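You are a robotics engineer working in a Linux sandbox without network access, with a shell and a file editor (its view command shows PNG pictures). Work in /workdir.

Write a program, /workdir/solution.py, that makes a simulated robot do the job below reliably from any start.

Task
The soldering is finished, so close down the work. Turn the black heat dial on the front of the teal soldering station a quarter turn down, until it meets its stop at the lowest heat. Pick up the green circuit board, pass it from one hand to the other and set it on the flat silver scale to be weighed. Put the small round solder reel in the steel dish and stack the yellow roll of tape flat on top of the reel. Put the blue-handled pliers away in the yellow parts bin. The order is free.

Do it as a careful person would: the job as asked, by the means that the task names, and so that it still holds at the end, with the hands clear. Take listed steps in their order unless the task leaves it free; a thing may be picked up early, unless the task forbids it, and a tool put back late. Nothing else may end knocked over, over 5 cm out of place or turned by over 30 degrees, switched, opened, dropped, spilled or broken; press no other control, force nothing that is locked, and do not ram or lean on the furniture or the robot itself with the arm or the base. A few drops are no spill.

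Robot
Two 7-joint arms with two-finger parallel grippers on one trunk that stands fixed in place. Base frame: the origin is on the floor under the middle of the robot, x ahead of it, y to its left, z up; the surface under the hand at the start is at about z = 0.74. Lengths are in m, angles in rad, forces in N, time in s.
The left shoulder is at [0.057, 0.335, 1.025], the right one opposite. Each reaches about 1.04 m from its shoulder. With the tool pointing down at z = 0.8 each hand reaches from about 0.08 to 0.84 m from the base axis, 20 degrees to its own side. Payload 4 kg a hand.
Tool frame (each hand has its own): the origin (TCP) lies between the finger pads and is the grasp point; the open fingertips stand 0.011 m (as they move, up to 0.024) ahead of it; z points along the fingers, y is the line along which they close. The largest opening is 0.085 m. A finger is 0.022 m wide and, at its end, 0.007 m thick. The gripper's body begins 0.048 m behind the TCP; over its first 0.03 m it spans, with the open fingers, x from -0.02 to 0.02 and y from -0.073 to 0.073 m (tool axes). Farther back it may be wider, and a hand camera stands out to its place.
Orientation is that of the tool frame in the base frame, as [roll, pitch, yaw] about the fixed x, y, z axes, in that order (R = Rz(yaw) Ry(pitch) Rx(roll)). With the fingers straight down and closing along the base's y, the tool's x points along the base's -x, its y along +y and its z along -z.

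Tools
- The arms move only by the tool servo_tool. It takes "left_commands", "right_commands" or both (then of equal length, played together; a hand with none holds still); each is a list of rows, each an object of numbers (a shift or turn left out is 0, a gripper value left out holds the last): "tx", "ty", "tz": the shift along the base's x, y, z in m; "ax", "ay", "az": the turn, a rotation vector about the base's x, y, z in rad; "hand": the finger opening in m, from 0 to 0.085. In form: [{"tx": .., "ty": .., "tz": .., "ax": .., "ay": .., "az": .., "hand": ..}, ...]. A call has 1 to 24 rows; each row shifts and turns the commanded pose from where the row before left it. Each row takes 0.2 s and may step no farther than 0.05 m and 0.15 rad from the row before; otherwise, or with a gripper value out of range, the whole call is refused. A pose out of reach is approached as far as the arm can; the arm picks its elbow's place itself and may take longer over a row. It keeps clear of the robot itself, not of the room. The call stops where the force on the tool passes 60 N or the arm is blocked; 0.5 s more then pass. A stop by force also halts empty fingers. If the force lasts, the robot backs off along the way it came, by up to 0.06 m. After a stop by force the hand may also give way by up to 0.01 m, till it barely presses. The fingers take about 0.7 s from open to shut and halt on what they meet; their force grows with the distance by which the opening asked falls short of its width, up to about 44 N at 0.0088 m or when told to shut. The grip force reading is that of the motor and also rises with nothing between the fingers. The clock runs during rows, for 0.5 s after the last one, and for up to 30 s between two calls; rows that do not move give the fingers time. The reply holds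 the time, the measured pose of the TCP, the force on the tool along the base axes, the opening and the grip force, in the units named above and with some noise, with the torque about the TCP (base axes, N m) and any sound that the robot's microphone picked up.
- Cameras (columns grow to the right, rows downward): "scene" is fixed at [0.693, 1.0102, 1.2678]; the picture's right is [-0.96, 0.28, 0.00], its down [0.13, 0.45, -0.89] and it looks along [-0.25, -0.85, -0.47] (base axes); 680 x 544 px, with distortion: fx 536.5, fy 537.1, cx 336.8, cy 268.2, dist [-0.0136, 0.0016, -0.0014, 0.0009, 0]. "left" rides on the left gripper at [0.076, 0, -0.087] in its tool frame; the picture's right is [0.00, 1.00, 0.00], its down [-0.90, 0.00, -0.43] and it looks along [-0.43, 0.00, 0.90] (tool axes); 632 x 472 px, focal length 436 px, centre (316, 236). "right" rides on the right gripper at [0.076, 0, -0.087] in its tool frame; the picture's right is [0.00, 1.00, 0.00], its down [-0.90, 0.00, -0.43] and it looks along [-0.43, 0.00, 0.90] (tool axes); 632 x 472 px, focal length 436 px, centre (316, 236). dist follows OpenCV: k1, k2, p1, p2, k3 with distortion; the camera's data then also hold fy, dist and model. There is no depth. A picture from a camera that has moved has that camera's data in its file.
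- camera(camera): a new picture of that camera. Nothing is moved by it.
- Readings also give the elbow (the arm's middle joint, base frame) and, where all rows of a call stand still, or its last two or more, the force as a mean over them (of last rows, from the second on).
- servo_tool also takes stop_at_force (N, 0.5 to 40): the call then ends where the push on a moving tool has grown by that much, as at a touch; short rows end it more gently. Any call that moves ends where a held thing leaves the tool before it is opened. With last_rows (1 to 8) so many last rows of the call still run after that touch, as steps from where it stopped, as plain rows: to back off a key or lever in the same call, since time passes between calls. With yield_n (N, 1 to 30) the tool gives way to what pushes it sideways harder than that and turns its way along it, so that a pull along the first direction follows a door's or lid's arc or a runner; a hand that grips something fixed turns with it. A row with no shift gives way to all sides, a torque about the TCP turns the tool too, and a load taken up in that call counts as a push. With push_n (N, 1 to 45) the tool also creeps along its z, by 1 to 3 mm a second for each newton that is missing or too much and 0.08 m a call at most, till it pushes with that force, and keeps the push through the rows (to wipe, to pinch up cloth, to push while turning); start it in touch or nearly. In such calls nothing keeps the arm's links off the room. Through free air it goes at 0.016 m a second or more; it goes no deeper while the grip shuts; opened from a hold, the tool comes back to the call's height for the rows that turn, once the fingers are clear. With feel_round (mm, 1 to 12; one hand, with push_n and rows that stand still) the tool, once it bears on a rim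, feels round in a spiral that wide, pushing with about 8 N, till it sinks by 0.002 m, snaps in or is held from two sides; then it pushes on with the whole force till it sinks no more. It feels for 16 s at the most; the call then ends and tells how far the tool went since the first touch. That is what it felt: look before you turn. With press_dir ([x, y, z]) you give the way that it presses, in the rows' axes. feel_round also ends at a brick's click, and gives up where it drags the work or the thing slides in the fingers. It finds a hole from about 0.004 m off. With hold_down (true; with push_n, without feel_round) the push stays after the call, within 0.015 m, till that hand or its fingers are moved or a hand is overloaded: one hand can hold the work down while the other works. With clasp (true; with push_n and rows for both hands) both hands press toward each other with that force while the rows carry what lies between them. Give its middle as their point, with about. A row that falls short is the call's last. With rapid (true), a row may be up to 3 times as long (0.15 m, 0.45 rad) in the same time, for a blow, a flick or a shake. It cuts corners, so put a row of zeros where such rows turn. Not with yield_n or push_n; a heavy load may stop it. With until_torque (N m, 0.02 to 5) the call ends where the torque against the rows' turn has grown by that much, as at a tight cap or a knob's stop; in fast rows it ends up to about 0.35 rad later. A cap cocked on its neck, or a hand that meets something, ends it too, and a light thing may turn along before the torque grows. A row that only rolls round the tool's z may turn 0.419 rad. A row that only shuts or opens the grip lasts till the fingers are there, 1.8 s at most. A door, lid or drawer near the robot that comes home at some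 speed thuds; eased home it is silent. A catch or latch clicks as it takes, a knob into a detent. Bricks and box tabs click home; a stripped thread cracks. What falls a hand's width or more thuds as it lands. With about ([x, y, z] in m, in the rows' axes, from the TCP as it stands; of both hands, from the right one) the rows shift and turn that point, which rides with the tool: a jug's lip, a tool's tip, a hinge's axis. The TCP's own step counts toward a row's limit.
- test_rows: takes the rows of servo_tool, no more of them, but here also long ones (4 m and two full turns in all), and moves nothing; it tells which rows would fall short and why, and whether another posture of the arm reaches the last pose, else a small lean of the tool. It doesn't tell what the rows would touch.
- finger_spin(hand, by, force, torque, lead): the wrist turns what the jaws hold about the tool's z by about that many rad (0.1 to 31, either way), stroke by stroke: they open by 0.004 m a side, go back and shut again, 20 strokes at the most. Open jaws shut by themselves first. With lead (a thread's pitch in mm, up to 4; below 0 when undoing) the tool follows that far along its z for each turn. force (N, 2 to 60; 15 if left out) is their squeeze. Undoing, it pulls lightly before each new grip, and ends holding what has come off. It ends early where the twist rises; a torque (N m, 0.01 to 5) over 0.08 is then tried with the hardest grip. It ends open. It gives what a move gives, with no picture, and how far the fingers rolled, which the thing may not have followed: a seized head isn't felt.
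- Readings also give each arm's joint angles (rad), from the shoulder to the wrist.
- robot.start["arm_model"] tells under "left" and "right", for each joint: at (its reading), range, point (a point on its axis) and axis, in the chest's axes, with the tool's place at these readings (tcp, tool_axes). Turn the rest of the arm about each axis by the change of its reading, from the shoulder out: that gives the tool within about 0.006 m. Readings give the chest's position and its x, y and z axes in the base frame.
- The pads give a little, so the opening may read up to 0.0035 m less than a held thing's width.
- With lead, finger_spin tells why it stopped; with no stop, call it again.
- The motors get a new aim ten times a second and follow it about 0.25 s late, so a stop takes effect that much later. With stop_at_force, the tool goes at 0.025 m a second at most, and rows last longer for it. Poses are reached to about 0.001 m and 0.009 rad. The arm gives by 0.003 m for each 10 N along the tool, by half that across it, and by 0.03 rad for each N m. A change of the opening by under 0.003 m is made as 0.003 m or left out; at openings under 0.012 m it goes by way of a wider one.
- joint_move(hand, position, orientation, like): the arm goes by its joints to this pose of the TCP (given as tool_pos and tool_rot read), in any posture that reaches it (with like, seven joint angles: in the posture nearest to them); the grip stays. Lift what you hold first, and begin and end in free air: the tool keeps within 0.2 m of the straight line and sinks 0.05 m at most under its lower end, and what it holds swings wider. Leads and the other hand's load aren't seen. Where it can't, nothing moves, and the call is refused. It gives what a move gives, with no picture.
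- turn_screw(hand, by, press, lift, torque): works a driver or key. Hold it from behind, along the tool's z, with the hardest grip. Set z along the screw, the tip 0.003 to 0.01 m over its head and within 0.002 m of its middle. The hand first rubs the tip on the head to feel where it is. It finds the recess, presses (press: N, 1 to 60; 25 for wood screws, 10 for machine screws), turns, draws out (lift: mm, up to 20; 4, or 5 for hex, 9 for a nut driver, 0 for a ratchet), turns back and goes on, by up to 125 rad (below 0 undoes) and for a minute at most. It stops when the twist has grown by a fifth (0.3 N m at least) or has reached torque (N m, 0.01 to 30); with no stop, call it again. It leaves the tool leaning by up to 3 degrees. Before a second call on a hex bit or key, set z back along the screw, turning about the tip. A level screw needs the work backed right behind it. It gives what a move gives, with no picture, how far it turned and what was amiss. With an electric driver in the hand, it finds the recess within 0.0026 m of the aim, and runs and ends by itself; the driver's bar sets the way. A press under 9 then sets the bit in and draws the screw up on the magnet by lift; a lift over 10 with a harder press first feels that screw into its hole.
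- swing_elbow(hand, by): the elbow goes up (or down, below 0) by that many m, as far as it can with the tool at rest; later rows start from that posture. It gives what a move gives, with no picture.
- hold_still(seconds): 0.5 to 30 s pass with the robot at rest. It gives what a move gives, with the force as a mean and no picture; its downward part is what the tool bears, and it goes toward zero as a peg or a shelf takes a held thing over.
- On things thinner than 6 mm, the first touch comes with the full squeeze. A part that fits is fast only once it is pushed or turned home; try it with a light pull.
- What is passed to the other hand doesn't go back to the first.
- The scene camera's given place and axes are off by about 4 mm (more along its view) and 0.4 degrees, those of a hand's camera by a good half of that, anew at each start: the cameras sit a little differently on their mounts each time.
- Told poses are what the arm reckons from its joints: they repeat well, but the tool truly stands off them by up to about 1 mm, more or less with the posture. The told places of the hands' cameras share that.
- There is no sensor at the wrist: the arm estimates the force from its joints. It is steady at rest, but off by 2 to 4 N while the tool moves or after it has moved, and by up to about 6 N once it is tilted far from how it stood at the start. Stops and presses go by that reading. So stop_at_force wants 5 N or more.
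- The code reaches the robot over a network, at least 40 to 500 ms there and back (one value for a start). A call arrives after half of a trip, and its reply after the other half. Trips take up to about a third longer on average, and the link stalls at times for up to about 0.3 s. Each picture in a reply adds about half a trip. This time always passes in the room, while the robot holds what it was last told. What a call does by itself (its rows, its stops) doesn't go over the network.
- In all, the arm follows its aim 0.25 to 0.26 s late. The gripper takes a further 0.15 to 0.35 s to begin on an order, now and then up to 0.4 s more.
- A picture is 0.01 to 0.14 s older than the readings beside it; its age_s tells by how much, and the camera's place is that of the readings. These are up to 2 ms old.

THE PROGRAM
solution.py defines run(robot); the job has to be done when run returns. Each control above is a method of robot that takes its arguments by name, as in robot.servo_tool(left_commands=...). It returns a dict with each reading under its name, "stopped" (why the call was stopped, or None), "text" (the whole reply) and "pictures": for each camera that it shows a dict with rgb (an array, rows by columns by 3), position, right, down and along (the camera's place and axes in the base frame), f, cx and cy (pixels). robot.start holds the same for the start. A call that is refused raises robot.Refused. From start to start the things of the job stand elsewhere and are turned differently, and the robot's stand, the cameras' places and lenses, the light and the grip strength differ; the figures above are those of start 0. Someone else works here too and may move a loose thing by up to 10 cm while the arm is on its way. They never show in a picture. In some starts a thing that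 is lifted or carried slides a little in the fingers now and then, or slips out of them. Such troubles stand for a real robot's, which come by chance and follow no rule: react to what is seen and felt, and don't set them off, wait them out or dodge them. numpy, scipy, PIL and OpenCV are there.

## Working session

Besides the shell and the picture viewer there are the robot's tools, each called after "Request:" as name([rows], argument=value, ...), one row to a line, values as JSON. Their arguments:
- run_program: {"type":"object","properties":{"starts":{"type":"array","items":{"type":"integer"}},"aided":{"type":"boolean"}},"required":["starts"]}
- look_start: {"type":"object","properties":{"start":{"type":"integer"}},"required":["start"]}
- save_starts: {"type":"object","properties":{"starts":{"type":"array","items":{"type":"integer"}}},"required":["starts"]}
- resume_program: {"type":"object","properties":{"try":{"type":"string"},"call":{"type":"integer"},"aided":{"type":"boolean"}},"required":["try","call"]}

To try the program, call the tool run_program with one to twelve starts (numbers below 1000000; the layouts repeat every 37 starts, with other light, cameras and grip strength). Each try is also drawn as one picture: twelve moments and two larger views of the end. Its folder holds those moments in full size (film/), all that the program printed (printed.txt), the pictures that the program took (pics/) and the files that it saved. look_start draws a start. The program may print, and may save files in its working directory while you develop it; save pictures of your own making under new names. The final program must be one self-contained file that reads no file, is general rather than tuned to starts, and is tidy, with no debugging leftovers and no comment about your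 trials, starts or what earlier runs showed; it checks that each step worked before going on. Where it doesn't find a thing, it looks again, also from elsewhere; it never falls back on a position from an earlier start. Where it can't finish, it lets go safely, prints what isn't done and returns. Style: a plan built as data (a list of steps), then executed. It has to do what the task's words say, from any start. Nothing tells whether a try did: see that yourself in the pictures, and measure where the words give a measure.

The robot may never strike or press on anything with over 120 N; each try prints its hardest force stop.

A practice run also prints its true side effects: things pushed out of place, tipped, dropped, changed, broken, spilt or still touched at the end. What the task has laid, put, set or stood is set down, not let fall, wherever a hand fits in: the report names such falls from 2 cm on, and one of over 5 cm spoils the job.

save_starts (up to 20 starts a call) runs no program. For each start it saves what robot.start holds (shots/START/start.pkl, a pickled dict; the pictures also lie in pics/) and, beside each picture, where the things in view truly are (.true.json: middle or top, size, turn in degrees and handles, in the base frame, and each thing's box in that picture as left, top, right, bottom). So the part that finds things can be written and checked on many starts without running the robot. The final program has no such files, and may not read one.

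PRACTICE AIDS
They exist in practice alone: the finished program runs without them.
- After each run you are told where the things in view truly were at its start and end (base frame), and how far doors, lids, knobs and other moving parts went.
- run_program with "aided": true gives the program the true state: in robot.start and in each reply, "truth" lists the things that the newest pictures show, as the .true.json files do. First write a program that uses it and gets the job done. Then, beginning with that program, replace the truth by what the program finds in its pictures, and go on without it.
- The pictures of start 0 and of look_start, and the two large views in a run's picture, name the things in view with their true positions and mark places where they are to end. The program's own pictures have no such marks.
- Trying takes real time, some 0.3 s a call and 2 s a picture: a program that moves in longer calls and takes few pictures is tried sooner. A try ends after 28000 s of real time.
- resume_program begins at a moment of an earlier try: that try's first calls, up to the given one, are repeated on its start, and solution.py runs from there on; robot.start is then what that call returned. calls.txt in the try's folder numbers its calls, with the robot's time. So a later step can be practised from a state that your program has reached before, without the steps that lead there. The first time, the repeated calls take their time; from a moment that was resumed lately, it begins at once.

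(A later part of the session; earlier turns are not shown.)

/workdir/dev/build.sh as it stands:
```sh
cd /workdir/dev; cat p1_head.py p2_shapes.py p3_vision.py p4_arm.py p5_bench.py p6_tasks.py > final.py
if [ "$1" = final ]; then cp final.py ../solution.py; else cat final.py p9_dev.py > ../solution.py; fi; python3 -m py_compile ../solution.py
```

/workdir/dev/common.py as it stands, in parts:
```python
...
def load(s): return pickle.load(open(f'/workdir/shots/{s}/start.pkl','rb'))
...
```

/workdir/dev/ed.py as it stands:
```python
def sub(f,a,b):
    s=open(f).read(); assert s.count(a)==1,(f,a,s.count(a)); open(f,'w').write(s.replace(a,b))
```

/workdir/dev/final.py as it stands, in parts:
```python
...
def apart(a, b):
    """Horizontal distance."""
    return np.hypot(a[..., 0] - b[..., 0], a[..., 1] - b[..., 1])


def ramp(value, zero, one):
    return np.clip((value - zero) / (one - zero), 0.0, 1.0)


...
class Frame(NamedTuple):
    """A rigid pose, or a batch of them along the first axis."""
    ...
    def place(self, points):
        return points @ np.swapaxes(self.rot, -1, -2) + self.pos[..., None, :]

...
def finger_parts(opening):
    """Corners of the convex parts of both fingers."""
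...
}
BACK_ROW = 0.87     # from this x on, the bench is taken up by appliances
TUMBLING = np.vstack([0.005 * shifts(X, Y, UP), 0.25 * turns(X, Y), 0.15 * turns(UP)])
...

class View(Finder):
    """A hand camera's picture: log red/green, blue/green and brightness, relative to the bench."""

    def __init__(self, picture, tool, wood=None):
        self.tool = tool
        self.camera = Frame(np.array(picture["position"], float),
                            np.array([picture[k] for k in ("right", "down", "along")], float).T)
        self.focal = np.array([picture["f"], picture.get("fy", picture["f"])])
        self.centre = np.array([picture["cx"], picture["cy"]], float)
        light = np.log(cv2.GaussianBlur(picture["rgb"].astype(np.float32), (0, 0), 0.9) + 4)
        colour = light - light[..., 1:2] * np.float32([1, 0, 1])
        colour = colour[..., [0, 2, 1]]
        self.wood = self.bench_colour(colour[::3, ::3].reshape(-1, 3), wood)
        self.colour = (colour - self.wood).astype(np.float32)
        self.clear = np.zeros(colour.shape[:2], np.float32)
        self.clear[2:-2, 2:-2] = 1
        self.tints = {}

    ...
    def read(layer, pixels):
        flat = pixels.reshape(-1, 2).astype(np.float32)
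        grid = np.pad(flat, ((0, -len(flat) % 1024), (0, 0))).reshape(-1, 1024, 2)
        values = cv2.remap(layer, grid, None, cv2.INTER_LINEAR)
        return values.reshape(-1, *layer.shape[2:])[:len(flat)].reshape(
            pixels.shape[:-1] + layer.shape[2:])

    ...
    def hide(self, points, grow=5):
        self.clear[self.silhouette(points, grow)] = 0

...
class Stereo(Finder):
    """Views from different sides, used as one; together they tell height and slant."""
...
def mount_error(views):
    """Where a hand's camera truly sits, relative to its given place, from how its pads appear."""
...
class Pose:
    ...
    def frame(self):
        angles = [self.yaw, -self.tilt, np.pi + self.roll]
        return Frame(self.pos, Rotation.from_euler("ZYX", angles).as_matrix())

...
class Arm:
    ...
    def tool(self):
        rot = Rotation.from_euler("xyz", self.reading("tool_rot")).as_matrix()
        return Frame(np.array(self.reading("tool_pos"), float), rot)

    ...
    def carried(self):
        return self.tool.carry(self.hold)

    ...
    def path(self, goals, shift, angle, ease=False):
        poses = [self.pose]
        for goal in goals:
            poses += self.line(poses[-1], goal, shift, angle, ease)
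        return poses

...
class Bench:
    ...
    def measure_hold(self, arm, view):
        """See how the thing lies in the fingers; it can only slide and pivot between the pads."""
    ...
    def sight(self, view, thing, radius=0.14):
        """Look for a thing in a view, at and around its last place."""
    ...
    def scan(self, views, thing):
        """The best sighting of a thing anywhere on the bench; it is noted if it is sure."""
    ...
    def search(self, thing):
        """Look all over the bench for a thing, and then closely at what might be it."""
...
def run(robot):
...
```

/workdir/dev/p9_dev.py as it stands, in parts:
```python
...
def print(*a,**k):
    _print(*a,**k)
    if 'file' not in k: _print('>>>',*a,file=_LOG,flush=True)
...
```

View /workdir/dev/a.png

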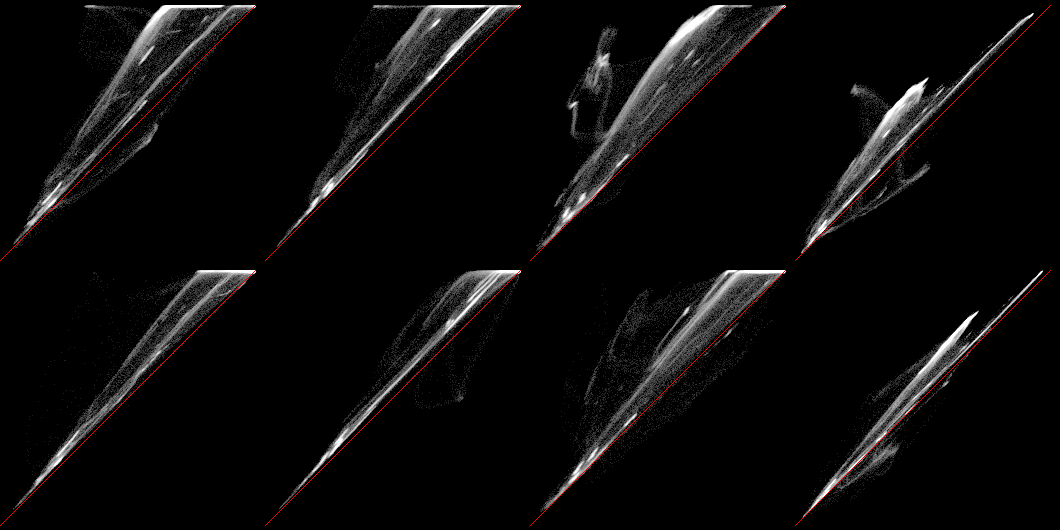

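```bash
cd /workdir/dev; nproc; PYTHONPATH=. python3 - <<'E'
from ed import sub
sub('p3_vision.py','''        light = np.log(cv2.GaussianBlur(picture["rgb"].astype(np.float32), (0, 0), 0.9) + 4)
        colour = light - light[..., 1:2] * np.float32([1, 0, 1])
        colour = colour[..., [0, 2, 1]]
''','''        colour = log_colour(picture["rgb"])
''')
sub('p3_vision.py','''class View(Finder):
    """A hand camera's picture: log red/green, blue/green and brightness, relative to the bench."""
''','''def log_colour(rgb):
    """Logarithms of red/green, blue/green and brightness.

    In a bright picture the bench's red and green burn out; they are made up from its blue.
    """
    levels = cv2.GaussianBlur(rgb.astype(np.float32), (0, 0), 0.9)
    red, green, blue = cv2.split(np.log(levels + 4))
    burnt_red, burnt_green, _ = cv2.split(ramp(levels, 246, 253))
    wooden_green = blue + WOOD_WARMTH * ramp(levels[..., 2], 240, 210)
    green += burnt_green * np.maximum(wooden_green - green, 0)
    wooden_red = green + 0.45 * np.clip(green - blue, 0, WOOD_WARMTH)
    red += burnt_red * np.maximum(wooden_red - red, 0)
    return np.dstack([red - green, blue - green, green])


class View(Finder):
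    """A hand camera's picture, with its colours relative to those of the bench."""
''')
sub('p3_vision.py','''BACK_ROW = 0.87 ''','''WOOD_WARMTH = 0.36  # the usual logarithm of the bench's green/blue
BACK_ROW = 0.87 ''')
E
cp final.py fold.py; cat p1_head.py p2_shapes.py p3_vision.py p4_arm.py p5_bench.py p6_tasks.py > final.py
cat > tg.py <<'E'
"""replay of the sightings of dev runs with more gain: python3 tg.py MODULE GAIN RUN..."""
import sys,re,importlib,glob,os,json,pickle,numpy as np,cv2
from multiprocessing import Pool
from functools import partial
from common import truth
cv2.setNumThreads(1)
F=importlib.import_module(sys.argv[1]); G=float(sys.argv[2]); BY={t.name:t for t in F.THINGS}
def gained(p,level):
    d=json.load(open(p[:-4]+'.json')); im=cv2.imread(p)[:,:,::-1]
    d['rgb']=np.clip(im*level,0,255).astype(np.uint8); return d
def one(run):
    d=glob.glob('/workdir/runs/%03d_start%s'%(int(run.split('_')[0]),run.split('_')[1]))[0]; R=pickle.load(open(d+'/rec.pkl','rb'))
    P=sorted((p for p in glob.glob(d+'/pics/*.png') if not os.path.basename(p).startswith('000')),key=lambda p:int(os.path.basename(p).split('_')[0]))
    log=open(d+'/log.txt').read(); wood={}; lv={}; out=[]; sv=[]; raw={'left':[],'right':[]}; prev=None
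    for a in raw:
        p=f'{d}/pics/000_{a}.png'; lv[a]=G/np.median(cv2.imread(p)[:300,:,0]) if G else 1.0
        wood[a]=F.View(gained(p,lv[a]),None).wood
    for k,(r,p) in enumerate(zip(R,P)):
        a=r['arm']; v=F.View(gained(p,lv[a]),F.Frame(*r['tool']),wood[a])
        if k<6:
            raw[a].append(v)
            if k==5:
                for a in raw:
                    m=F.mount_error(raw[a]); m0=[x for x in R if x['arm']==a][-1]['mount']; out.append((run,0,'mount',a,np.linalg.norm(m-m0)*1000,2))
                    for v in raw[a]:
                        v.camera=F.Frame(v.camera.pos+v.camera.rot@m,v.camera.rot)
                        for part in F.finger_parts(0.085): v.hide(v.tool.place(part),3)
                b=F.Bench.__new__(F.Bench); b.arms=[]; b.places={}; b.forms={}
                for t in F.THINGS:
                    s=b.scan(raw['left']+raw['right'],t); ref=R[6]['places'].get(t.name)
                    if ref: out.append((run,0,'scan',t.name,1000*F.apart(b.places[t].pos,ref[0]) if t in b.places else None,s.fit if s else 0))
            continue
        v.camera=F.Frame(v.camera.pos+v.camera.rot@r['mount'],v.camera.rot)
        for part in F.finger_parts(r['opening']): v.hide(v.tool.place(part),3)
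        b=F.Bench.__new__(F.Bench); b.forms={}; b.places={BY[n]:F.Frame(*x) for n,x in r['places'].items()}
        class A: carried=F.Arm.carried
        arm=A(); arm.tool=v.tool; arm.load=BY.get(r['load']); arm.hold=r['hold'] and F.Frame(*r['hold']); b.arms=[arm]
        for l in re.search(r'#%d camera.*\n((?:   .*\n)*)'%r['n'],log)[1].splitlines():
            m=re.match(r'   (sight2?|hold) (.*) c[\d.]+ e[\d.]+ s[\d.]+ @\[(.*?)\]',l)
            if not m: continue
            t=BY[m[2]]; ref=np.array(m[3].split(),float)/1000
            if m[1]=='hold':
                if not arm.load: continue
                s=b.measure_hold(arm,v); v.hide(arm.carried.place(arm.load.body),6)
            else: s=b.sight(F.Stereo([prev,v]) if m[1]=='sight2' else v,t)
            out.append((run,r['n'],m[1],t.name,s and 1000*np.linalg.norm(s.frame.pos-ref),s.fit if s else 0))
        prev=v
    return out
if __name__=='__main__':
    O=sum(Pool(os.cpu_count()).map(one,sys.argv[3:],1),[])
    for key in sorted({o[2:4] for o in O}):
        X=[o for o in O if o[2:4]==key]; e=[o[4] for o in X if o[4] is not None] or [0]; f=[o[5] for o in X]
        bad=[f"{o[0]}#{o[1]}:{'-' if o[4] is None else round(o[4])}" for o in X if o[4] is None or o[4]>(4 if key[0]!='scan' else 12)]
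        print(f"{key[0]:6s} {key[1]:18s} n{len(X):3d} bad{len(bad):3d} err {np.median(e):.1f} fit {np.percentile(f,10):.2f}/{np.median(f):.2f}",*bad[:4])
E
export OMP_NUM_THREADS=1; RUNS="30_112 30_113 30_114 30_115 30_116 30_117 30_118 30_119"; time python3 tg.py final 0 $RUNS > g0.txt; time python3 tg.py final 195 $RUNS > g195.txt; paste <(cut -c1-80 g0.txt) <(cut -c26-120 g195.txt) | expand -t 75
```

```text
2
hold   circuit board      n 16 bad  0 err 0.5 fit 1.34/1.40                 n 16 bad  0 err 0.5 fit 1.32/1.39
hold   pliers             n  8 bad  0 err 0.5 fit 1.26/1.33                 n  8 bad  0 err 0.6 fit 1.29/1.33
hold   roll of tape       n  8 bad  0 err 0.4 fit 1.36/1.39                 n  8 bad  0 err 0.4 fit 1.36/1.39
hold   solder reel        n  8 bad  0 err 0.4 fit 1.37/1.39                 n  8 bad  0 err 0.4 fit 1.37/1.39
mount  left               n  8 bad  0 err 0.3 fit 2.00/2.00                 n  8 bad  0 err 0.3 fit 2.00/2.00
mount  right              n  8 bad  0 err 0.4 fit 2.00/2.00                 n  8 bad  0 err 0.5 fit 2.00/2.00
scan   circuit board      n  8 bad  0 err 0.4 fit 1.42/1.43                 n  8 bad  0 err 0.4 fit 1.42/1.43
scan   parts bin          n  8 bad  0 err 0.3 fit 1.12/1.25                 n  8 bad  2 err 0.8 fit 1.05/1.20 30_117#0:- 30_119#0:-
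scan   pliers             n  8 bad  0 err 0.2 fit 1.42/1.42                 n  8 bad  0 err 0.5 fit 1.42/1.42
scan   roll of tape       n  8 bad  0 err 0.4 fit 1.30/1.40                 n  8 bad  0 err 0.4 fit 1.22/1.34
scan   scale              n  8 bad  0 err 1.6 fit 1.41/1.42                 n  8 bad  0 err 1.7 fit 1.38/1.41
scan   solder reel        n  8 bad  0 err 1.4 fit 1.42/1.42                 n  8 bad  0 err 1.5 fit 1.34/1.38
scan   soldering station  n  8 bad  0 err 0.4 fit 1.41/1.42                 n  8 bad  0 err 0.5 fit 1.42/1.42
scan   steel dish         n  8 bad  0 err 0.4 fit 1.39/1.41                 n  8 bad  0 err 0.5 fit 1.36/1.39
sight  circuit board      n 24 bad  0 err 0.5 fit 1.36/1.40                 n 24 bad  0 err 0.5 fit 1.21/1.36
sight  parts bin          n 40 bad  1 err 0.6 fit 1.08/1.33 30_116#221:5    n 40 bad  4 err 0.9 fit 1.12/1.24 30_113#66:4 30_113#177:4 30_116#221:- 30_117#173:-
sight  pliers             n 30 bad  0 err 0.5 fit 1.33/1.37                 n 30 bad  0 err 0.5 fit 1.33/1.36
sight  roll of tape       n 24 bad  0 err 0.5 fit 1.36/1.40                 n 24 bad  0 err 0.5 fit 1.34/1.40
sight  scale              n 40 bad  0 err 0.6 fit 1.38/1.41                 n 40 bad  1 err 0.8 fit 1.25/1.38 30_115#141:-
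sight  solder reel        n 40 bad  0 err 0.5 fit 1.38/1.40                 n 40 bad  3 err 0.5 fit 1.02/1.38 30_114#163:- 30_115#169:- 30_116#192:-
sight  steel dish         n 74 bad  0 err 0.6 fit 1.22/1.29                 n 74 bad  2 err 1.3 fit 1.22/1.34 30_115#177:- 30_115#222:-
sight2 circuit board      n 16 bad  0 err 0.4 fit 1.34/1.36                 n 16 bad  0 err 0.4 fit 1.18/1.34
sight2 pliers             n 17 bad  0 err 0.5 fit 1.36/1.41                 n 17 bad  0 err 0.5 fit 1.34/1.40
sight2 roll of tape       n 24 bad  0 err 0.6 fit 1.39/1.42                 n 24 bad  0 err 0.6 fit 1.27/1.37
sight2 solder reel        n 10 bad  0 err 0.5 fit 1.26/1.33                 n 10 bad  9 err 0.9 fit 0.00/0.00 30_112#96:- 30_113#93:- 30_114#103:- 30_115#112:-
real	1m34.715s
user	2m42.547s
sys	0m14.398s

real	1m46.739s
user	3m12.698s
sys	0m10.831s
```

```bash
cd /workdir/dev; wc -l p*.py; cat build.sh; cat p1_head.py p2_shapes.py
```

```text
  128 p1_head.py
  139 p2_shapes.py
  335 p3_vision.py
  311 p4_arm.py
  261 p5_bench.py
  655 p6_tasks.py
   80 p9_dev.py
 1909 total
cd /workdir/dev; cat p1_head.py p2_shapes.py p3_vision.py p4_arm.py p5_bench.py p6_tasks.py > final.py
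if [ "$1" = final ]; then cp final.py ../solution.py; else cat final.py p9_dev.py > ../solution.py; fi; python3 -m py_compile ../solution.py
"""Close down a soldering bench with two arms.

The things are found in the hand cameras by fitting their shapes to colour and edges. Every step
of PLAN is carried out, checked by a fresh look, and tried again if the check fails.
"""
from collections import deque
from contextlib import suppress
from dataclasses import dataclass, replace
from enum import Enum, auto
from functools import lru_cache, partial
from itertools import product
from typing import Callable, NamedTuple

import cv2
import numpy as np
from scipy.spatial import KDTree
from scipy.spatial.transform import Rotation

BENCH = 0.74
X, Y, UP = np.eye(3)
MIRROR = np.array([1, -1, 1])
FULLY_OPEN = 0.085
deg = np.radians


class Trouble(Exception):
    """Something did not go as planned; the step may be tried again."""


class OutOfReach(Trouble):
    """An arm cannot get to a pose."""


class Dropped(Trouble):
    def __init__(self, thing, where):
        super().__init__(f"the {thing.name} slipped out of the fingers")
        self.thing, self.where = thing, where


class OnEdge(Trouble):
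    def __init__(self, thing, standing):
        super().__init__(f"the {thing.name} stands on its edge")
        self.thing, self.standing = thing, standing


# ------------------------------------------------------------------------------------- geometry

def turn(vector):
    return Rotation.from_rotvec(vector).as_matrix()


def heading(angle):
    return np.array([np.cos(angle), np.sin(angle), 0.0])


def bearing(vector):
    return float(np.arctan2(vector[1], vector[0]))


def wrap(angle, period=2 * np.pi):
    return (angle + period / 2) % period - period / 2


def apart(a, b):
    """Horizontal distance."""
    return np.hypot(a[..., 0] - b[..., 0], a[..., 1] - b[..., 1])


def ramp(value, zero, one):
    return np.clip((value - zero) / (one - zero), 0.0, 1.0)


def steps(limit, step):
    """Evenly spaced values from -limit to limit, zero among them."""
    count = int(round(limit / step))
    return np.arange(-count, count + 1) * step


class Frame(NamedTuple):
    """A rigid pose, or a batch of them along the first axis."""
    pos: np.ndarray
    rot: np.ndarray

    def place(self, points):
        return points @ np.swapaxes(self.rot, -1, -2) + self.pos[..., None, :]

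    def local(self, points):
        return (points - self.pos) @ self.rot

    def carry(self, other):
        return Frame(self.pos + self.rot @ other.pos, self.rot @ other.rot)

    def relative(self, other):
        return Frame(self.local(other.pos), self.rot.T @ other.rot)

    def nudged(self, twists, pivot):
        """Shifted by twists[..., :3] and turned by twists[..., 3:] about the pivot."""
        spin = turn(twists[..., 3:])
        return Frame(pivot + spin @ (self.pos - pivot) + twists[..., :3], spin @ self.rot)

    def pick(self, index):
        return Frame(self.pos[index], self.rot[index])

    @property
    def yaw(self):
        return bearing(self.rot[:, 0])

    @property
    def slant(self):
        return float(np.arccos(np.clip(self.rot[2, 2], -1, 1)))


def upright(pos, yaw=0.0):
    return Frame(np.array(pos, float), turn(yaw * UP))


def shifts(*axes):
    return np.array([np.r_[axis, 0, 0, 0] for axis in axes]).reshape(-1, 6)


def turns(*axes):
    return np.array([np.r_[0, 0, 0, axis] for axis in axes]).reshape(-1, 6)


def box(xs, ys, zs):
    return np.array(list(product(xs, ys, zs)), float)


# ------------------------------------------------------------------------ shapes of the things
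# A thing's frame lies in the middle of its underside, with x along its length.

def circle(radius, height, count=48):
    angle = np.linspace(0, 2 * np.pi, count + 1)
    return np.c_[radius * np.cos(angle), radius * np.sin(angle), np.full(count + 1, height)]


def loop(corners, spacing):
    """A closed line through the corners, with points about this far apart."""
    corners = np.array(corners, float)
    pieces = [np.linspace(a, b, max(1, round(np.linalg.norm(b - a) / spacing)), endpoint=False)
              for a, b in zip(corners, np.roll(corners, -1, 0))]
    return np.vstack(pieces + [corners[:1]])


def rectangle(length, width, height, spacing, bevel=0.0):
    x, y = length / 2, width / 2
    half = [(x, bevel - y), (x, y - bevel), (x - bevel, y), (bevel - x, y)] if bevel else [
        (x, -y), (x, y)]
    return loop([(s * a, s * b, height) for s in (1, -1) for a, b in half], spacing)


@dataclass(frozen=True, eq=False)
class Thing:
    """What a thing looks like. Its lines run with its colour on their left."""
    name: str
    tint: str
    lines: tuple
    height: float
    margin: float               # how far beside its lines the colour is tested
    period: float = 0.0         # the turn after which it looks the same; 0 if it is round
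    solid: bool = False         # its sides have its colour too
    patches: tuple = ()         # (tint, points) that it also shows
    width: float = 0.0          # between the fingers that hold it
    forms: tuple = ()           # other shapes that it can take
    fill: float = 0.3           # the least share of a ring around its middle that has its colour

    def __post_init__(self):
        ends = np.concatenate([np.stack([line[:-1], line[1:]], 1) for line in self.lines])
        edge = ends.mean(1)
        along = ends[:, 1] - ends[:, 0]
        outward = np.cross(along, UP)
        outward /= np.linalg.norm(outward, axis=1, keepdims=True)
        body = np.vstack([edge] + [points for _, points in self.patches])
        body = np.vstack([body, body * [1, 1, 0]])
        vars(self).update(ends=ends, edge=edge, outward=outward, body=body,
                          radius=float(np.hypot(*body[:, :2].T).max()))


def pliers(spread, forms=()):
    """The pliers with their two halves turned apart about the rivet by this angle."""
    profile = [(-0.086, 0.0160, 0.0250), (-0.076, 0.0143, 0.0269), (-0.052, 0.0147, 0.0274),
               (-0.028, 0.0134, 0.0266), (-0.010, 0.0110, 0.0248), (0.008, 0.0063, 0.0235),
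               (0.016, 0.0085, 0.0210)]
    corners = [(x, inner, 0.008) for x, inner, _ in profile]
    corners += [(x, outer, 0.008) for x, _, outer in profile[::-1]]
    half = upright(np.zeros(3)).nudged(-spread / 2 * turns(UP)[0], 0.047 * X)
    handle = half.place(loop(corners, 0.009))
    jaw = half.place(box(np.linspace(0.04, 0.084, 5), (-0.005,), (0.012,)))
    return Thing("pliers", "blue", (handle, handle[::-1] * MIRROR), 0.016, 0.005, 2 * np.pi,
                 patches=(("metal", np.vstack([jaw, jaw * MIRROR])),),
                 width=0.051 + 0.06 * spread, forms=forms, fill=0.04)


def on_edge(thing, tint, tint_beyond):
    """A round thing that stands on its edge, with x along its axis: the tops of its two rims."""
    angle = np.linspace(-1, 1, 13)
    ridge = thing.radius * (UP + np.outer(np.sin(angle), Y) + np.outer(np.cos(angle), UP))
    rim, end = ridge + 0.0092 * X, thing.radius + 0.005
    beyond = box((-0.004, 0.004), (-end, end), (thing.radius,))
    return Thing(thing.name, tint, (rim, rim * [-1, -1, 1]), thing.width, 0.0025, np.pi, True,
                 ((tint, ridge * 0.85), (tint_beyond, beyond)), width=thing.height, fill=0.1)


BIN_HEIGHT, BIN_FLOOR = 0.11, 0.003
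BIN_RIM = [(-0.1145, -0.0745, 0.11), (0.055, -0.0745, 0.11), (0.1145, -0.0745, 0.05),
           (0.1145, 0.0745, 0.05), (0.055, 0.0745, 0.11), (-0.1145, 0.0745, 0.11)]
DISH_FLOOR = 0.014
BOARD_LENGTH, PCB_LEVEL = 0.07, 0.0095

REEL = Thing("solder reel", "grey", (circle(0.026, 0.022),), 0.022, 0.004, width=0.052,
             patches=(("grey", circle(0.012, 0.022, 8)),))
TAPE = Thing("roll of tape", "yellow", (circle(0.031, 0.019, 40), circle(0.0203, 0.019, 24)[::-1]),
             0.019, 0.004, solid=True, width=0.062, fill=0.1,
             patches=(("plain", circle(0.0175, 0.019, 12)),))
BOARD = Thing("circuit board", "green", (rectangle(BOARD_LENGTH, 0.05, PCB_LEVEL, 0.004),), 0.023,
              0.004, np.pi, width=0.05)
PLIERS = pliers(0.0, tuple(pliers(spread) for spread in deg(np.arange(2, 37, 2))))
DISH = Thing("steel dish", "steel", (circle(0.075, 0.042, 72),), 0.042, 0.007,
             patches=(("grey", np.vstack([circle(r, DISH_FLOOR, 12) for r in (0.04, 0.055)])),))
BIN = Thing("parts bin", "yellow", (loop(BIN_RIM, 0.01),), BIN_HEIGHT, 0.008, 2 * np.pi, True,
            patches=(("yellow", rectangle(0.22, 0.14, 0.03, 0.03)),))
SCALE = Thing("scale", "grey", (rectangle(0.218, 0.168, 0.018, 0.01, 0.014),), 0.018, 0.008, np.pi,
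              patches=(("grey", rectangle(0.13, 0.1, 0.018, 0.03)),))
STATION = Thing("soldering station", "teal", (rectangle(0.12, 0.108, 0.09, 0.008),), 0.092, 0.007,
                np.pi, True, patches=(("teal", rectangle(0.06, 0.09, 0.092, 0.02)),))
THINGS = (REEL, TAPE, BOARD, PLIERS, DISH, BIN, SCALE, STATION)
ON_EDGE = {REEL: on_edge(REEL, "groove", "no groove"), TAPE: on_edge(TAPE, "yellow", "plain")}
WALL_SLOPES = {DISH: 0.4, BIN: 0.0}


# ----------------------------------------------------------------- shape of a hand (tool frame)

def tip_reach(opening):
    """How far the fingertips stand ahead of the TCP; they swing forward as they close."""
    return np.sqrt(0.0575 ** 2 - (opening / 2 - 0.0057) ** 2) - 0.033


def finger_parts(opening):
    """Corners of the convex parts of both fingers."""
    gap, tip = opening / 2, tip_reach(opening)
    knuckle = 0.063 + 0.12 * opening
    links = [(gap - 0.001, tip - 0.038), (gap + 0.033, tip - 0.046), (knuckle, -0.074),
             (knuckle, -0.084), (0.01, -0.084)]
    parts = [box((-0.011, 0.011), (gap, gap + 0.0075), (tip, tip - 0.04)),
             box((-0.011, 0.011), (gap, gap + 0.0145), (tip - 0.007, tip - 0.04)),
             np.array([(x, y, z) for x in (-0.019, 0.019) for y, z in links])]
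    return parts + [part * MIRROR for part in parts]


HAND_BODY = np.vstack([
    box((0.064, 0.082, 0.1), (-0.017, 0.017), (-0.083, -0.116)),        # camera
    box((-0.054,), (-0.02, 0.02), (-0.084, -0.121)),                    # box opposite it
    box((0.082,), (-0.048, 0, 0.048), (-0.135, -0.172)),                # wrist module
    *[circle(0.042, z, 8) for z in (-0.1, -0.15, -0.2, -0.25, -0.31)]])


def pad_edges():
    """Edges of the open finger pads that stand out against the bench."""
    gap, tip = FULLY_OPEN / 2, tip_reach(FULLY_OPEN)
    lines = [np.linspace(a, b, 9) for a, b in (
        ((0.0092, gap + 0.006, tip - 0.0008), (0.0092, gap + 0.001, tip - 0.0008)),
        ((0.006, gap, tip), (-0.006, gap, tip)),
        ((-0.0108, gap, tip - 0.007), (-0.0108, gap, tip - 0.028)))]
    lines += [line[::-1] * MIRROR for line in lines]
    return np.concatenate([np.stack([line[:-1], line[1:]], 1) for line in lines])
```

```bash
cd /workdir/dev; cat p3_vision.py
```

```text
# --------------------------------------------------------------------------------------- vision

TINTS = {
    "grey": lambda r, b, v: ramp(np.hypot(r + 0.145, b - 0.3), 0.2, 0.11) * ramp(v, -1.5, -1.0),
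    "steel": lambda r, b, v: np.maximum(
        TINTS["grey"](r, b, v),
        ramp(np.hypot(r + 0.06, b - 0.12), 0.3, 0.2) * ramp(abs(v + 1.15), 0.75, 0.5)),
    "metal": lambda r, b, v: np.maximum(TINTS["grey"](r, b, v),
                                        ramp(v, -0.3, -0.6) * ramp(b, 0.6, 0.45)),
    "yellow": lambda r, b, v: ramp(b, -0.17, -0.33) * ramp(r, -0.25, -0.15),
    "plain": lambda r, b, v: ramp(b, -0.33, -0.17),
    "green": lambda r, b, v: ramp(r + 0.6 * b, -0.02, -0.11) * ramp(r, -0.13, -0.2)
    * ramp(b, 0.33, 0.25),
    "blue": lambda r, b, v: ramp(b, 0.45, 0.6) * ramp(r, -0.21, -0.28),
    "teal": lambda r, b, v: ramp(r, -0.28, -0.4) * ramp(b, 0.15, 0.27) * ramp(b, 0.58, 0.46),
    "groove": lambda r, b, v: ramp(
        cv2.morphologyEx(v, cv2.MORPH_BLACKHAT, np.ones((41, 41))), 0.15, 0.7),
    "no groove": lambda r, b, v: 1 - TINTS["groove"](r, b, v),
    "finger": lambda r, b, v: ramp(v, -0.1, -0.4),
    "clutter": lambda r, b, v: np.maximum(ramp(np.hypot(r, b), 0.14, 0.22), ramp(v, -0.6, -0.9)),
}
WOOD_WARMTH = 0.36  # the usual logarithm of the bench's green/blue
BACK_ROW = 0.87     # from this x on, the bench is taken up by appliances
TUMBLING = np.vstack([0.005 * shifts(X, Y, UP), 0.25 * turns(X, Y), 0.15 * turns(UP)])


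class Sighting(NamedTuple):
    frame: Frame
    colour: float       # how well the colours match, up to 1
    edges: float        # the share of the visible outline that lies on an edge
    seen: float         # the share of the outline that is visible
    form: Thing

    @property
    def fit(self):
        return self.edges + 0.45 * self.colour if self.colour > 0.25 else 0.0

    @property
    def merit(self):
        return self.fit + 0.2 * self.seen

    @property
    def plausible(self):
        """Good enough where the thing is expected."""
        return self.fit > 0.98

    @property
    def sure(self):
        """Good enough anywhere."""
        return self.fit > 1.08 + 0.8 * max(0.7 - self.seen, 0)

    @property
    def beyond_doubt(self):
        return self.fit > 1.27


class Finder:
    """Fits shapes to what one or more pictures show."""
    slack = 0.0006      # how far an edge may lie from where the shape puts it

    def snap(self, ends, tint, frame, freedom, reach):
        """Move a frame, by twists of about the sizes in freedom, till its outline lies on edges."""
        middles = ends.mean(1)
        pivot = frame.place(middles).mean(0)
        slack = max(1.0, self.slack * self.magnification(frame.place(middles)))
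        amount, identity = np.zeros(len(freedom)), np.eye(len(freedom))
        for width in np.maximum([reach, reach, reach / 2, 0, 0], 1.5 + 1.5 * slack):
            outline = frame.nudged(amount @ freedom, pivot).place(ends)
            middle, normal, offset, weight, clear = self.edge_offsets(outline, tint, width)
            probes = frame.nudged((amount + 0.01 * identity) @ freedom, pivot)
            slope = 100 * ((self.pixels(probes.place(middles)) - middle) * normal).sum(-1).T
            step = np.zeros(len(freedom))
            for scale in (width, width / 2, width / 4, width / 4):
                trust = weight / (1 + ((offset - slope @ step) / scale) ** 2) ** 2 / 4
                step = np.linalg.solve(slope.T * trust @ slope + identity,
                                       slope.T * trust @ offset - amount)
            amount += step
        fitting = weight * ramp(abs(offset - slope @ step), 2 * slack, slack)
        return frame.nudged(amount @ freedom, pivot), fitting.sum() / (clear.sum() + 1)

    def scores(self, thing, frames, least_seen):
        """A quick rating of many candidate frames, by colour alone."""
        scores = [np.zeros(0)]
        for start in range(0, len(frames.pos), 4000):
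            match, seen = self.colour_match(thing, frames.pick(slice(start, start + 4000)), 2)
            scores.append(match * (seen >= least_seen) * (0.7 + 0.3 * seen))
        return np.concatenate(scores)

    def fits(self, thing, frames, freedom, least_seen):
        """A few distinct candidates with a good rating, snapped to the edges."""
        scores, sightings = self.scores(thing, frames, least_seen), []
        while len(sightings) < 4 and scores.max(initial=0) > 0.1:
            rough = frames.pick(scores.argmax())
            near = np.linalg.norm(frames.pos - rough.pos, axis=1) < 2 * thing.margin
            scores[near & (abs(frames.rot - rough.rot).max((1, 2)) <= 0.3)] = 0
            reach = np.clip(thing.margin * self.magnification(rough.pos[None]), 4, 14)
            frame, edges = self.snap(thing.ends, thing.tint, rough, freedom, reach)
            match, seen = self.colour_match(thing, frame)
            sightings.append(Sighting(frame, float(match), float(edges), float(seen), thing))
        return sightings

    def best_fit(self, thing, frames, freedom, least_seen):
        """The best sighting, in any of the thing's forms; None if no candidate is in view."""
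        sightings = []
        for form in (thing, *thing.forms):
            if not any(sighting.beyond_doubt for sighting in sightings):
                sightings += self.fits(form, frames, freedom, least_seen)
        return best_of(sightings)

    def candidates(self, thing, spots):
        """Upright frames, at every turn, on those spots that show some of the thing's colour."""
        probes = circle(0.6 * thing.radius, thing.edge[:, 2].mean(), 9)
        if thing is PLIERS:
            probes = circle(0.045, 0.008, 36)
        if thing.width:
            spots = spots[spots[:, 0] < BACK_ROW]
        spots = spots[self.visible_tint(thing.tint, spots[:, None] + probes) > thing.fill]
        count = max(1, int(thing.period * thing.radius / (1.6 * thing.margin)))
        rots = turn(np.outer(np.arange(count) * thing.period / count, UP))
        return Frame(np.repeat(spots, count, 0), np.tile(rots, (len(spots), 1, 1)))

    def find(self, thing, near, radius, ground, least_seen):
        """Look for an upright thing around a place; ground gives the level of spots."""
        spots = spots_around(near, radius, thing.margin * (1.25 if thing.period else 0.9), [BENCH])
        spots[:, 2] = ground(spots)
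        return self.best_fit(thing, self.candidates(thing, spots), sliding(thing), least_seen)

    def find_tumbled(self, thing, near, radius, least_seen):
        """Look for a thing that may lie aslant or on top of others, narrowing down by rounds."""
        levels = BENCH + np.arange(0, 0.12 if thing is PLIERS else 0.06, 0.012)
        rough = self.candidates(thing, spots_around(near, radius, 2 * thing.margin, levels))
        scatter = np.random.default_rng(0).normal(size=(4, 60, 60, 6)) * TUMBLING.sum(0)
        sightings = []
        for form in (thing, *thing.forms[3::5]):
            frames = rough
            for twists in scatter * np.array([1, 1, 0.5, 0.25])[:, None, None, None]:
                best = np.argsort(-self.scores(form, frames, least_seen))[:len(twists)]
                if not len(best):
                    return None
                batches = [frame.nudged(twist, frame.place(form.edge).mean(0))
                           for frame, twist in zip(map(frames.pick, best), twists)]
                frames = Frame(*map(np.concatenate, zip(*batches)))
            sightings += self.fits(form, frames, TUMBLING, least_seen)
        best = best_of(sightings)
        return best and self.best_fit(thing, best.frame.pick(None), TUMBLING, least_seen)


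def log_colour(rgb):
    """Logarithms of red/green, blue/green and brightness.

    In a bright picture the bench's red and green burn out; they are made up from its blue.
    """
    levels = cv2.GaussianBlur(rgb.astype(np.float32), (0, 0), 0.9)
    red, green, blue = cv2.split(np.log(levels + 4))
    burnt_red, burnt_green, _ = cv2.split(ramp(levels, 246, 253))
    wooden_green = blue + WOOD_WARMTH * ramp(levels[..., 2], 240, 210)
    green += burnt_green * np.maximum(wooden_green - green, 0)
    wooden_red = green + 0.45 * np.clip(green - blue, 0, WOOD_WARMTH)
    red += burnt_red * np.maximum(wooden_red - red, 0)
    return np.dstack([red - green, blue - green, green])


class View(Finder):
    """A hand camera's picture, with its colours relative to those of the bench."""

    def __init__(self, picture, tool, wood=None):
        self.tool = tool
        self.camera = Frame(np.array(picture["position"], float),
                            np.array([picture[k] for k in ("right", "down", "along")], float).T)
        self.focal = np.array([picture["f"], picture.get("fy", picture["f"])])
        self.centre = np.array([picture["cx"], picture["cy"]], float)
        colour = log_colour(picture["rgb"])
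        self.wood = self.bench_colour(colour[::3, ::3].reshape(-1, 3), wood)
        self.colour = (colour - self.wood).astype(np.float32)
        self.clear = np.zeros(colour.shape[:2], np.float32)
        self.clear[2:-2, 2:-2] = 1
        self.tints = {}

    @staticmethod
    def bench_colour(pixels, known):
        red, blue, value = pixels.T
        if known is None:
            return np.median(pixels[(red > -0.03) & (abs(blue + 0.38) < 0.27) & (value > 4.3)], 0)
        wooden = (np.hypot(red - known[0], blue - known[1]) < 0.08) & (value > known[2] - 0.8)
        return np.median(pixels[wooden], 0) if wooden.mean() > 0.1 else known

    def pixels(self, points):
        local = self.camera.local(points)
        return local[..., :2] / np.maximum(local[..., 2:], 0.005) * self.focal + self.centre

    def magnification(self, points):
        """Pixels to the metre at these points."""
        return self.focal[0] / np.median(np.linalg.norm(points - self.camera.pos, axis=1))

    @staticmethod
    def read(layer, pixels):
        flat = pixels.reshape(-1, 2).astype(np.float32)
        grid = np.pad(flat, ((0, -len(flat) % 1024), (0, 0))).reshape(-1, 1024, 2)
        values = cv2.remap(layer, grid, None, cv2.INTER_LINEAR)
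        return values.reshape(-1, *layer.shape[2:])[:len(flat)].reshape(
            pixels.shape[:-1] + layer.shape[2:])

    def tint(self, name):
        if name not in self.tints:
            share = TINTS[name](*cv2.split(self.colour)).astype(np.float32)
            if name == "green":     # copper rings pierce it
                share = cv2.morphologyEx(share, cv2.MORPH_CLOSE, np.ones((9, 9)))
            self.tints[name] = share
        return self.tints[name]

    def silhouette(self, points, grow):
        mask = np.zeros(self.clear.shape, np.uint8)
        hull = cv2.convexHull(np.clip(self.pixels(points), -5000, 5000).astype(np.int32))
        cv2.fillConvexPoly(mask, hull, 1)
        cv2.polylines(mask, [hull], True, 1, 2 * grow + 1)
        return mask > 0

    def hide(self, points, grow=5):
        self.clear[self.silhouette(points, grow)] = 0

    def visible_tint(self, name, points):
        return self.read(self.tint(name) * self.clear, self.pixels(points)).mean(-1)

    def mean_tint(self, name, points):
        pixels = self.pixels(points)
        clear, share = self.read(self.clear, pixels), self.read(self.tint(name), pixels)
        return ((share * clear).sum(-1) + 0.005) / (clear.sum(-1) + 0.01)

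    def colour_match(self, thing, frames, stride=1):
        """How well a thing's colour stops at its outline, and how much of that is in view."""
        edge, beside = thing.edge[::stride], thing.margin * thing.outward[::stride]
        inner, outer = (self.pixels(frames.place(edge + s * beside)) for s in (-1, 1))
        clear = self.read(self.clear, inner) * self.read(self.clear, outer)
        inside, outside = (self.read(self.tint(thing.tint), p) for p in (inner, outer))
        if thing.solid:
            foot = self.pixels(frames.place((edge + beside) * [1, 1, 0]))
            hidden = 1 - self.read(self.clear, foot)
            outside = np.minimum(outside, self.read(self.tint(thing.tint), foot) + hidden)
        if thing.tint in ("grey", "steel"):     # these may lie on their like
            contrast = self.read(self.colour, inner) - self.read(self.colour, outer)
            outside *= ramp(np.linalg.norm(contrast * [3, 3, 1], axis=-1), 0.25, 0.05)
        match = (inside * (1 - outside) * clear).sum(-1) / (clear.sum(-1) + 1)
        for name, points in thing.patches:
            match *= 0.3 + 0.7 * self.mean_tint(name, frames.place(points))
        return match, clear.mean(-1)

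    def edge_offsets(self, ends, tint, reach):
        """For each piece of an outline: middle, normal, the nearby edge's offset and weight."""
        ends = self.pixels(ends)
        middle, along = ends.mean(1), ends[:, 1] - ends[:, 0]
        normal = np.c_[-along[:, 1], along[:, 0]] / (np.hypot(*along.T)[:, None] + 1e-9)
        offsets = steps(reach + 3, 0.5)
        line = middle[:, None] + offsets[:, None] * normal[:, None]
        colour, share = self.read(self.colour, line), self.read(self.tint(tint), line)
        contrast = np.linalg.norm((colour[:, 8:-4] - colour[:, 4:-8]) * [2, 2, 1], axis=-1)
        strength = contrast / (contrast + 0.15) * (0.25 + 0.75 * share[:, :-12])
        offsets = offsets[6:-6]
        best = (strength * (1 - 0.6 * share[:, 12:]) * (1 - 0.3 * (offsets / reach) ** 2)).argmax(1)
        near = abs(offsets - offsets[best, None]) <= 1.5
        sharp = near * contrast ** 3 + 1e-12
        rows = np.arange(len(ends))
        clear = self.read(self.clear, line[:, 3:-3]).min(1) > 0.99
        if tint != "grey":
            strength *= 1 - 0.6 * share[:, 12:]
        weight = ramp(contrast[rows, best], 0.04, 0.1) * ramp(strength[rows, best], 0.02, 0.2)
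        return middle, normal, (sharp * offsets).sum(1) / sharp.sum(1), weight * clear, clear


class Stereo(Finder):
    """Views from different sides, used as one; together they tell height and slant."""
    slack = 0.001

    def __init__(self, views):
        self.views = views

    def pixels(self, points):
        return np.concatenate([view.pixels(points) for view in self.views], -2)

    def magnification(self, points):
        return np.mean([view.magnification(points) for view in self.views])

    def visible_tint(self, name, points):
        return np.min([view.visible_tint(name, points) for view in self.views], 0)

    def colour_match(self, thing, frames, stride=1):
        match, seen = zip(*(view.colour_match(thing, frames, stride) for view in self.views))
        return np.mean(match, 0), np.min(seen, 0)

    def edge_offsets(self, ends, tint, reach):
        parts = zip(*(view.edge_offsets(ends, tint, reach) for view in self.views))
        return [np.concatenate(part) for part in parts]


def best_of(sightings):
    return max(filter(None, sightings), key=lambda sighting: sighting.merit, default=None)


def preferring(expected, search):
    """The sighting that was expected, unless a search finds a clearly better one."""
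    other = None if expected and expected.beyond_doubt else search()
    expected = expected if expected and expected.plausible else None
    if other and other.sure and (not expected or other.merit > expected.merit + 0.08):
        return other
    return expected


def spots_around(middle, radius, spacing, levels):
    span = steps(radius, spacing)
    spots = box(middle[0] + span, middle[1] + span, levels)
    return spots[apart(spots, middle) <= radius]


def sliding(thing):
    """The ways in which a thing can move on a flat top."""
    ways = [0.01 * shifts(X, Y), 0.001 * shifts(UP)]
    return np.vstack(ways + [0.2 * turns(UP)] if thing.period else ways)


def mount_error(views):
    """Where a hand's camera truly sits, relative to its given place, from how its pads appear."""
    ends, errors = pad_edges(), []
    span = steps(0.007, 0.001)
    for view in views:
        tool = view.tool
        normal = view.edge_offsets(tool.place(ends), "finger", 3)[1]
        tried = tool.nudged(box(span, span, span) @ shifts(*view.camera.rot.T), tool.pos)
        pixels = view.pixels(tried.place(ends.mean(1)))
        inner, outer = (view.read(view.colour, pixels + s * normal)[..., 2] for s in (-2.5, 2.5))
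        rough = tried.pick(np.clip(outer - inner, 0, 0.6).sum(1).argmax())
        pads, support = view.snap(ends, "finger", rough, 0.01 * shifts(*view.camera.rot.T), 4)
        if support > 0.6:
            errors.append((tool.pos - pads.pos) @ view.camera.rot)
    return np.median(errors, 0) if errors else np.zeros(3)
```

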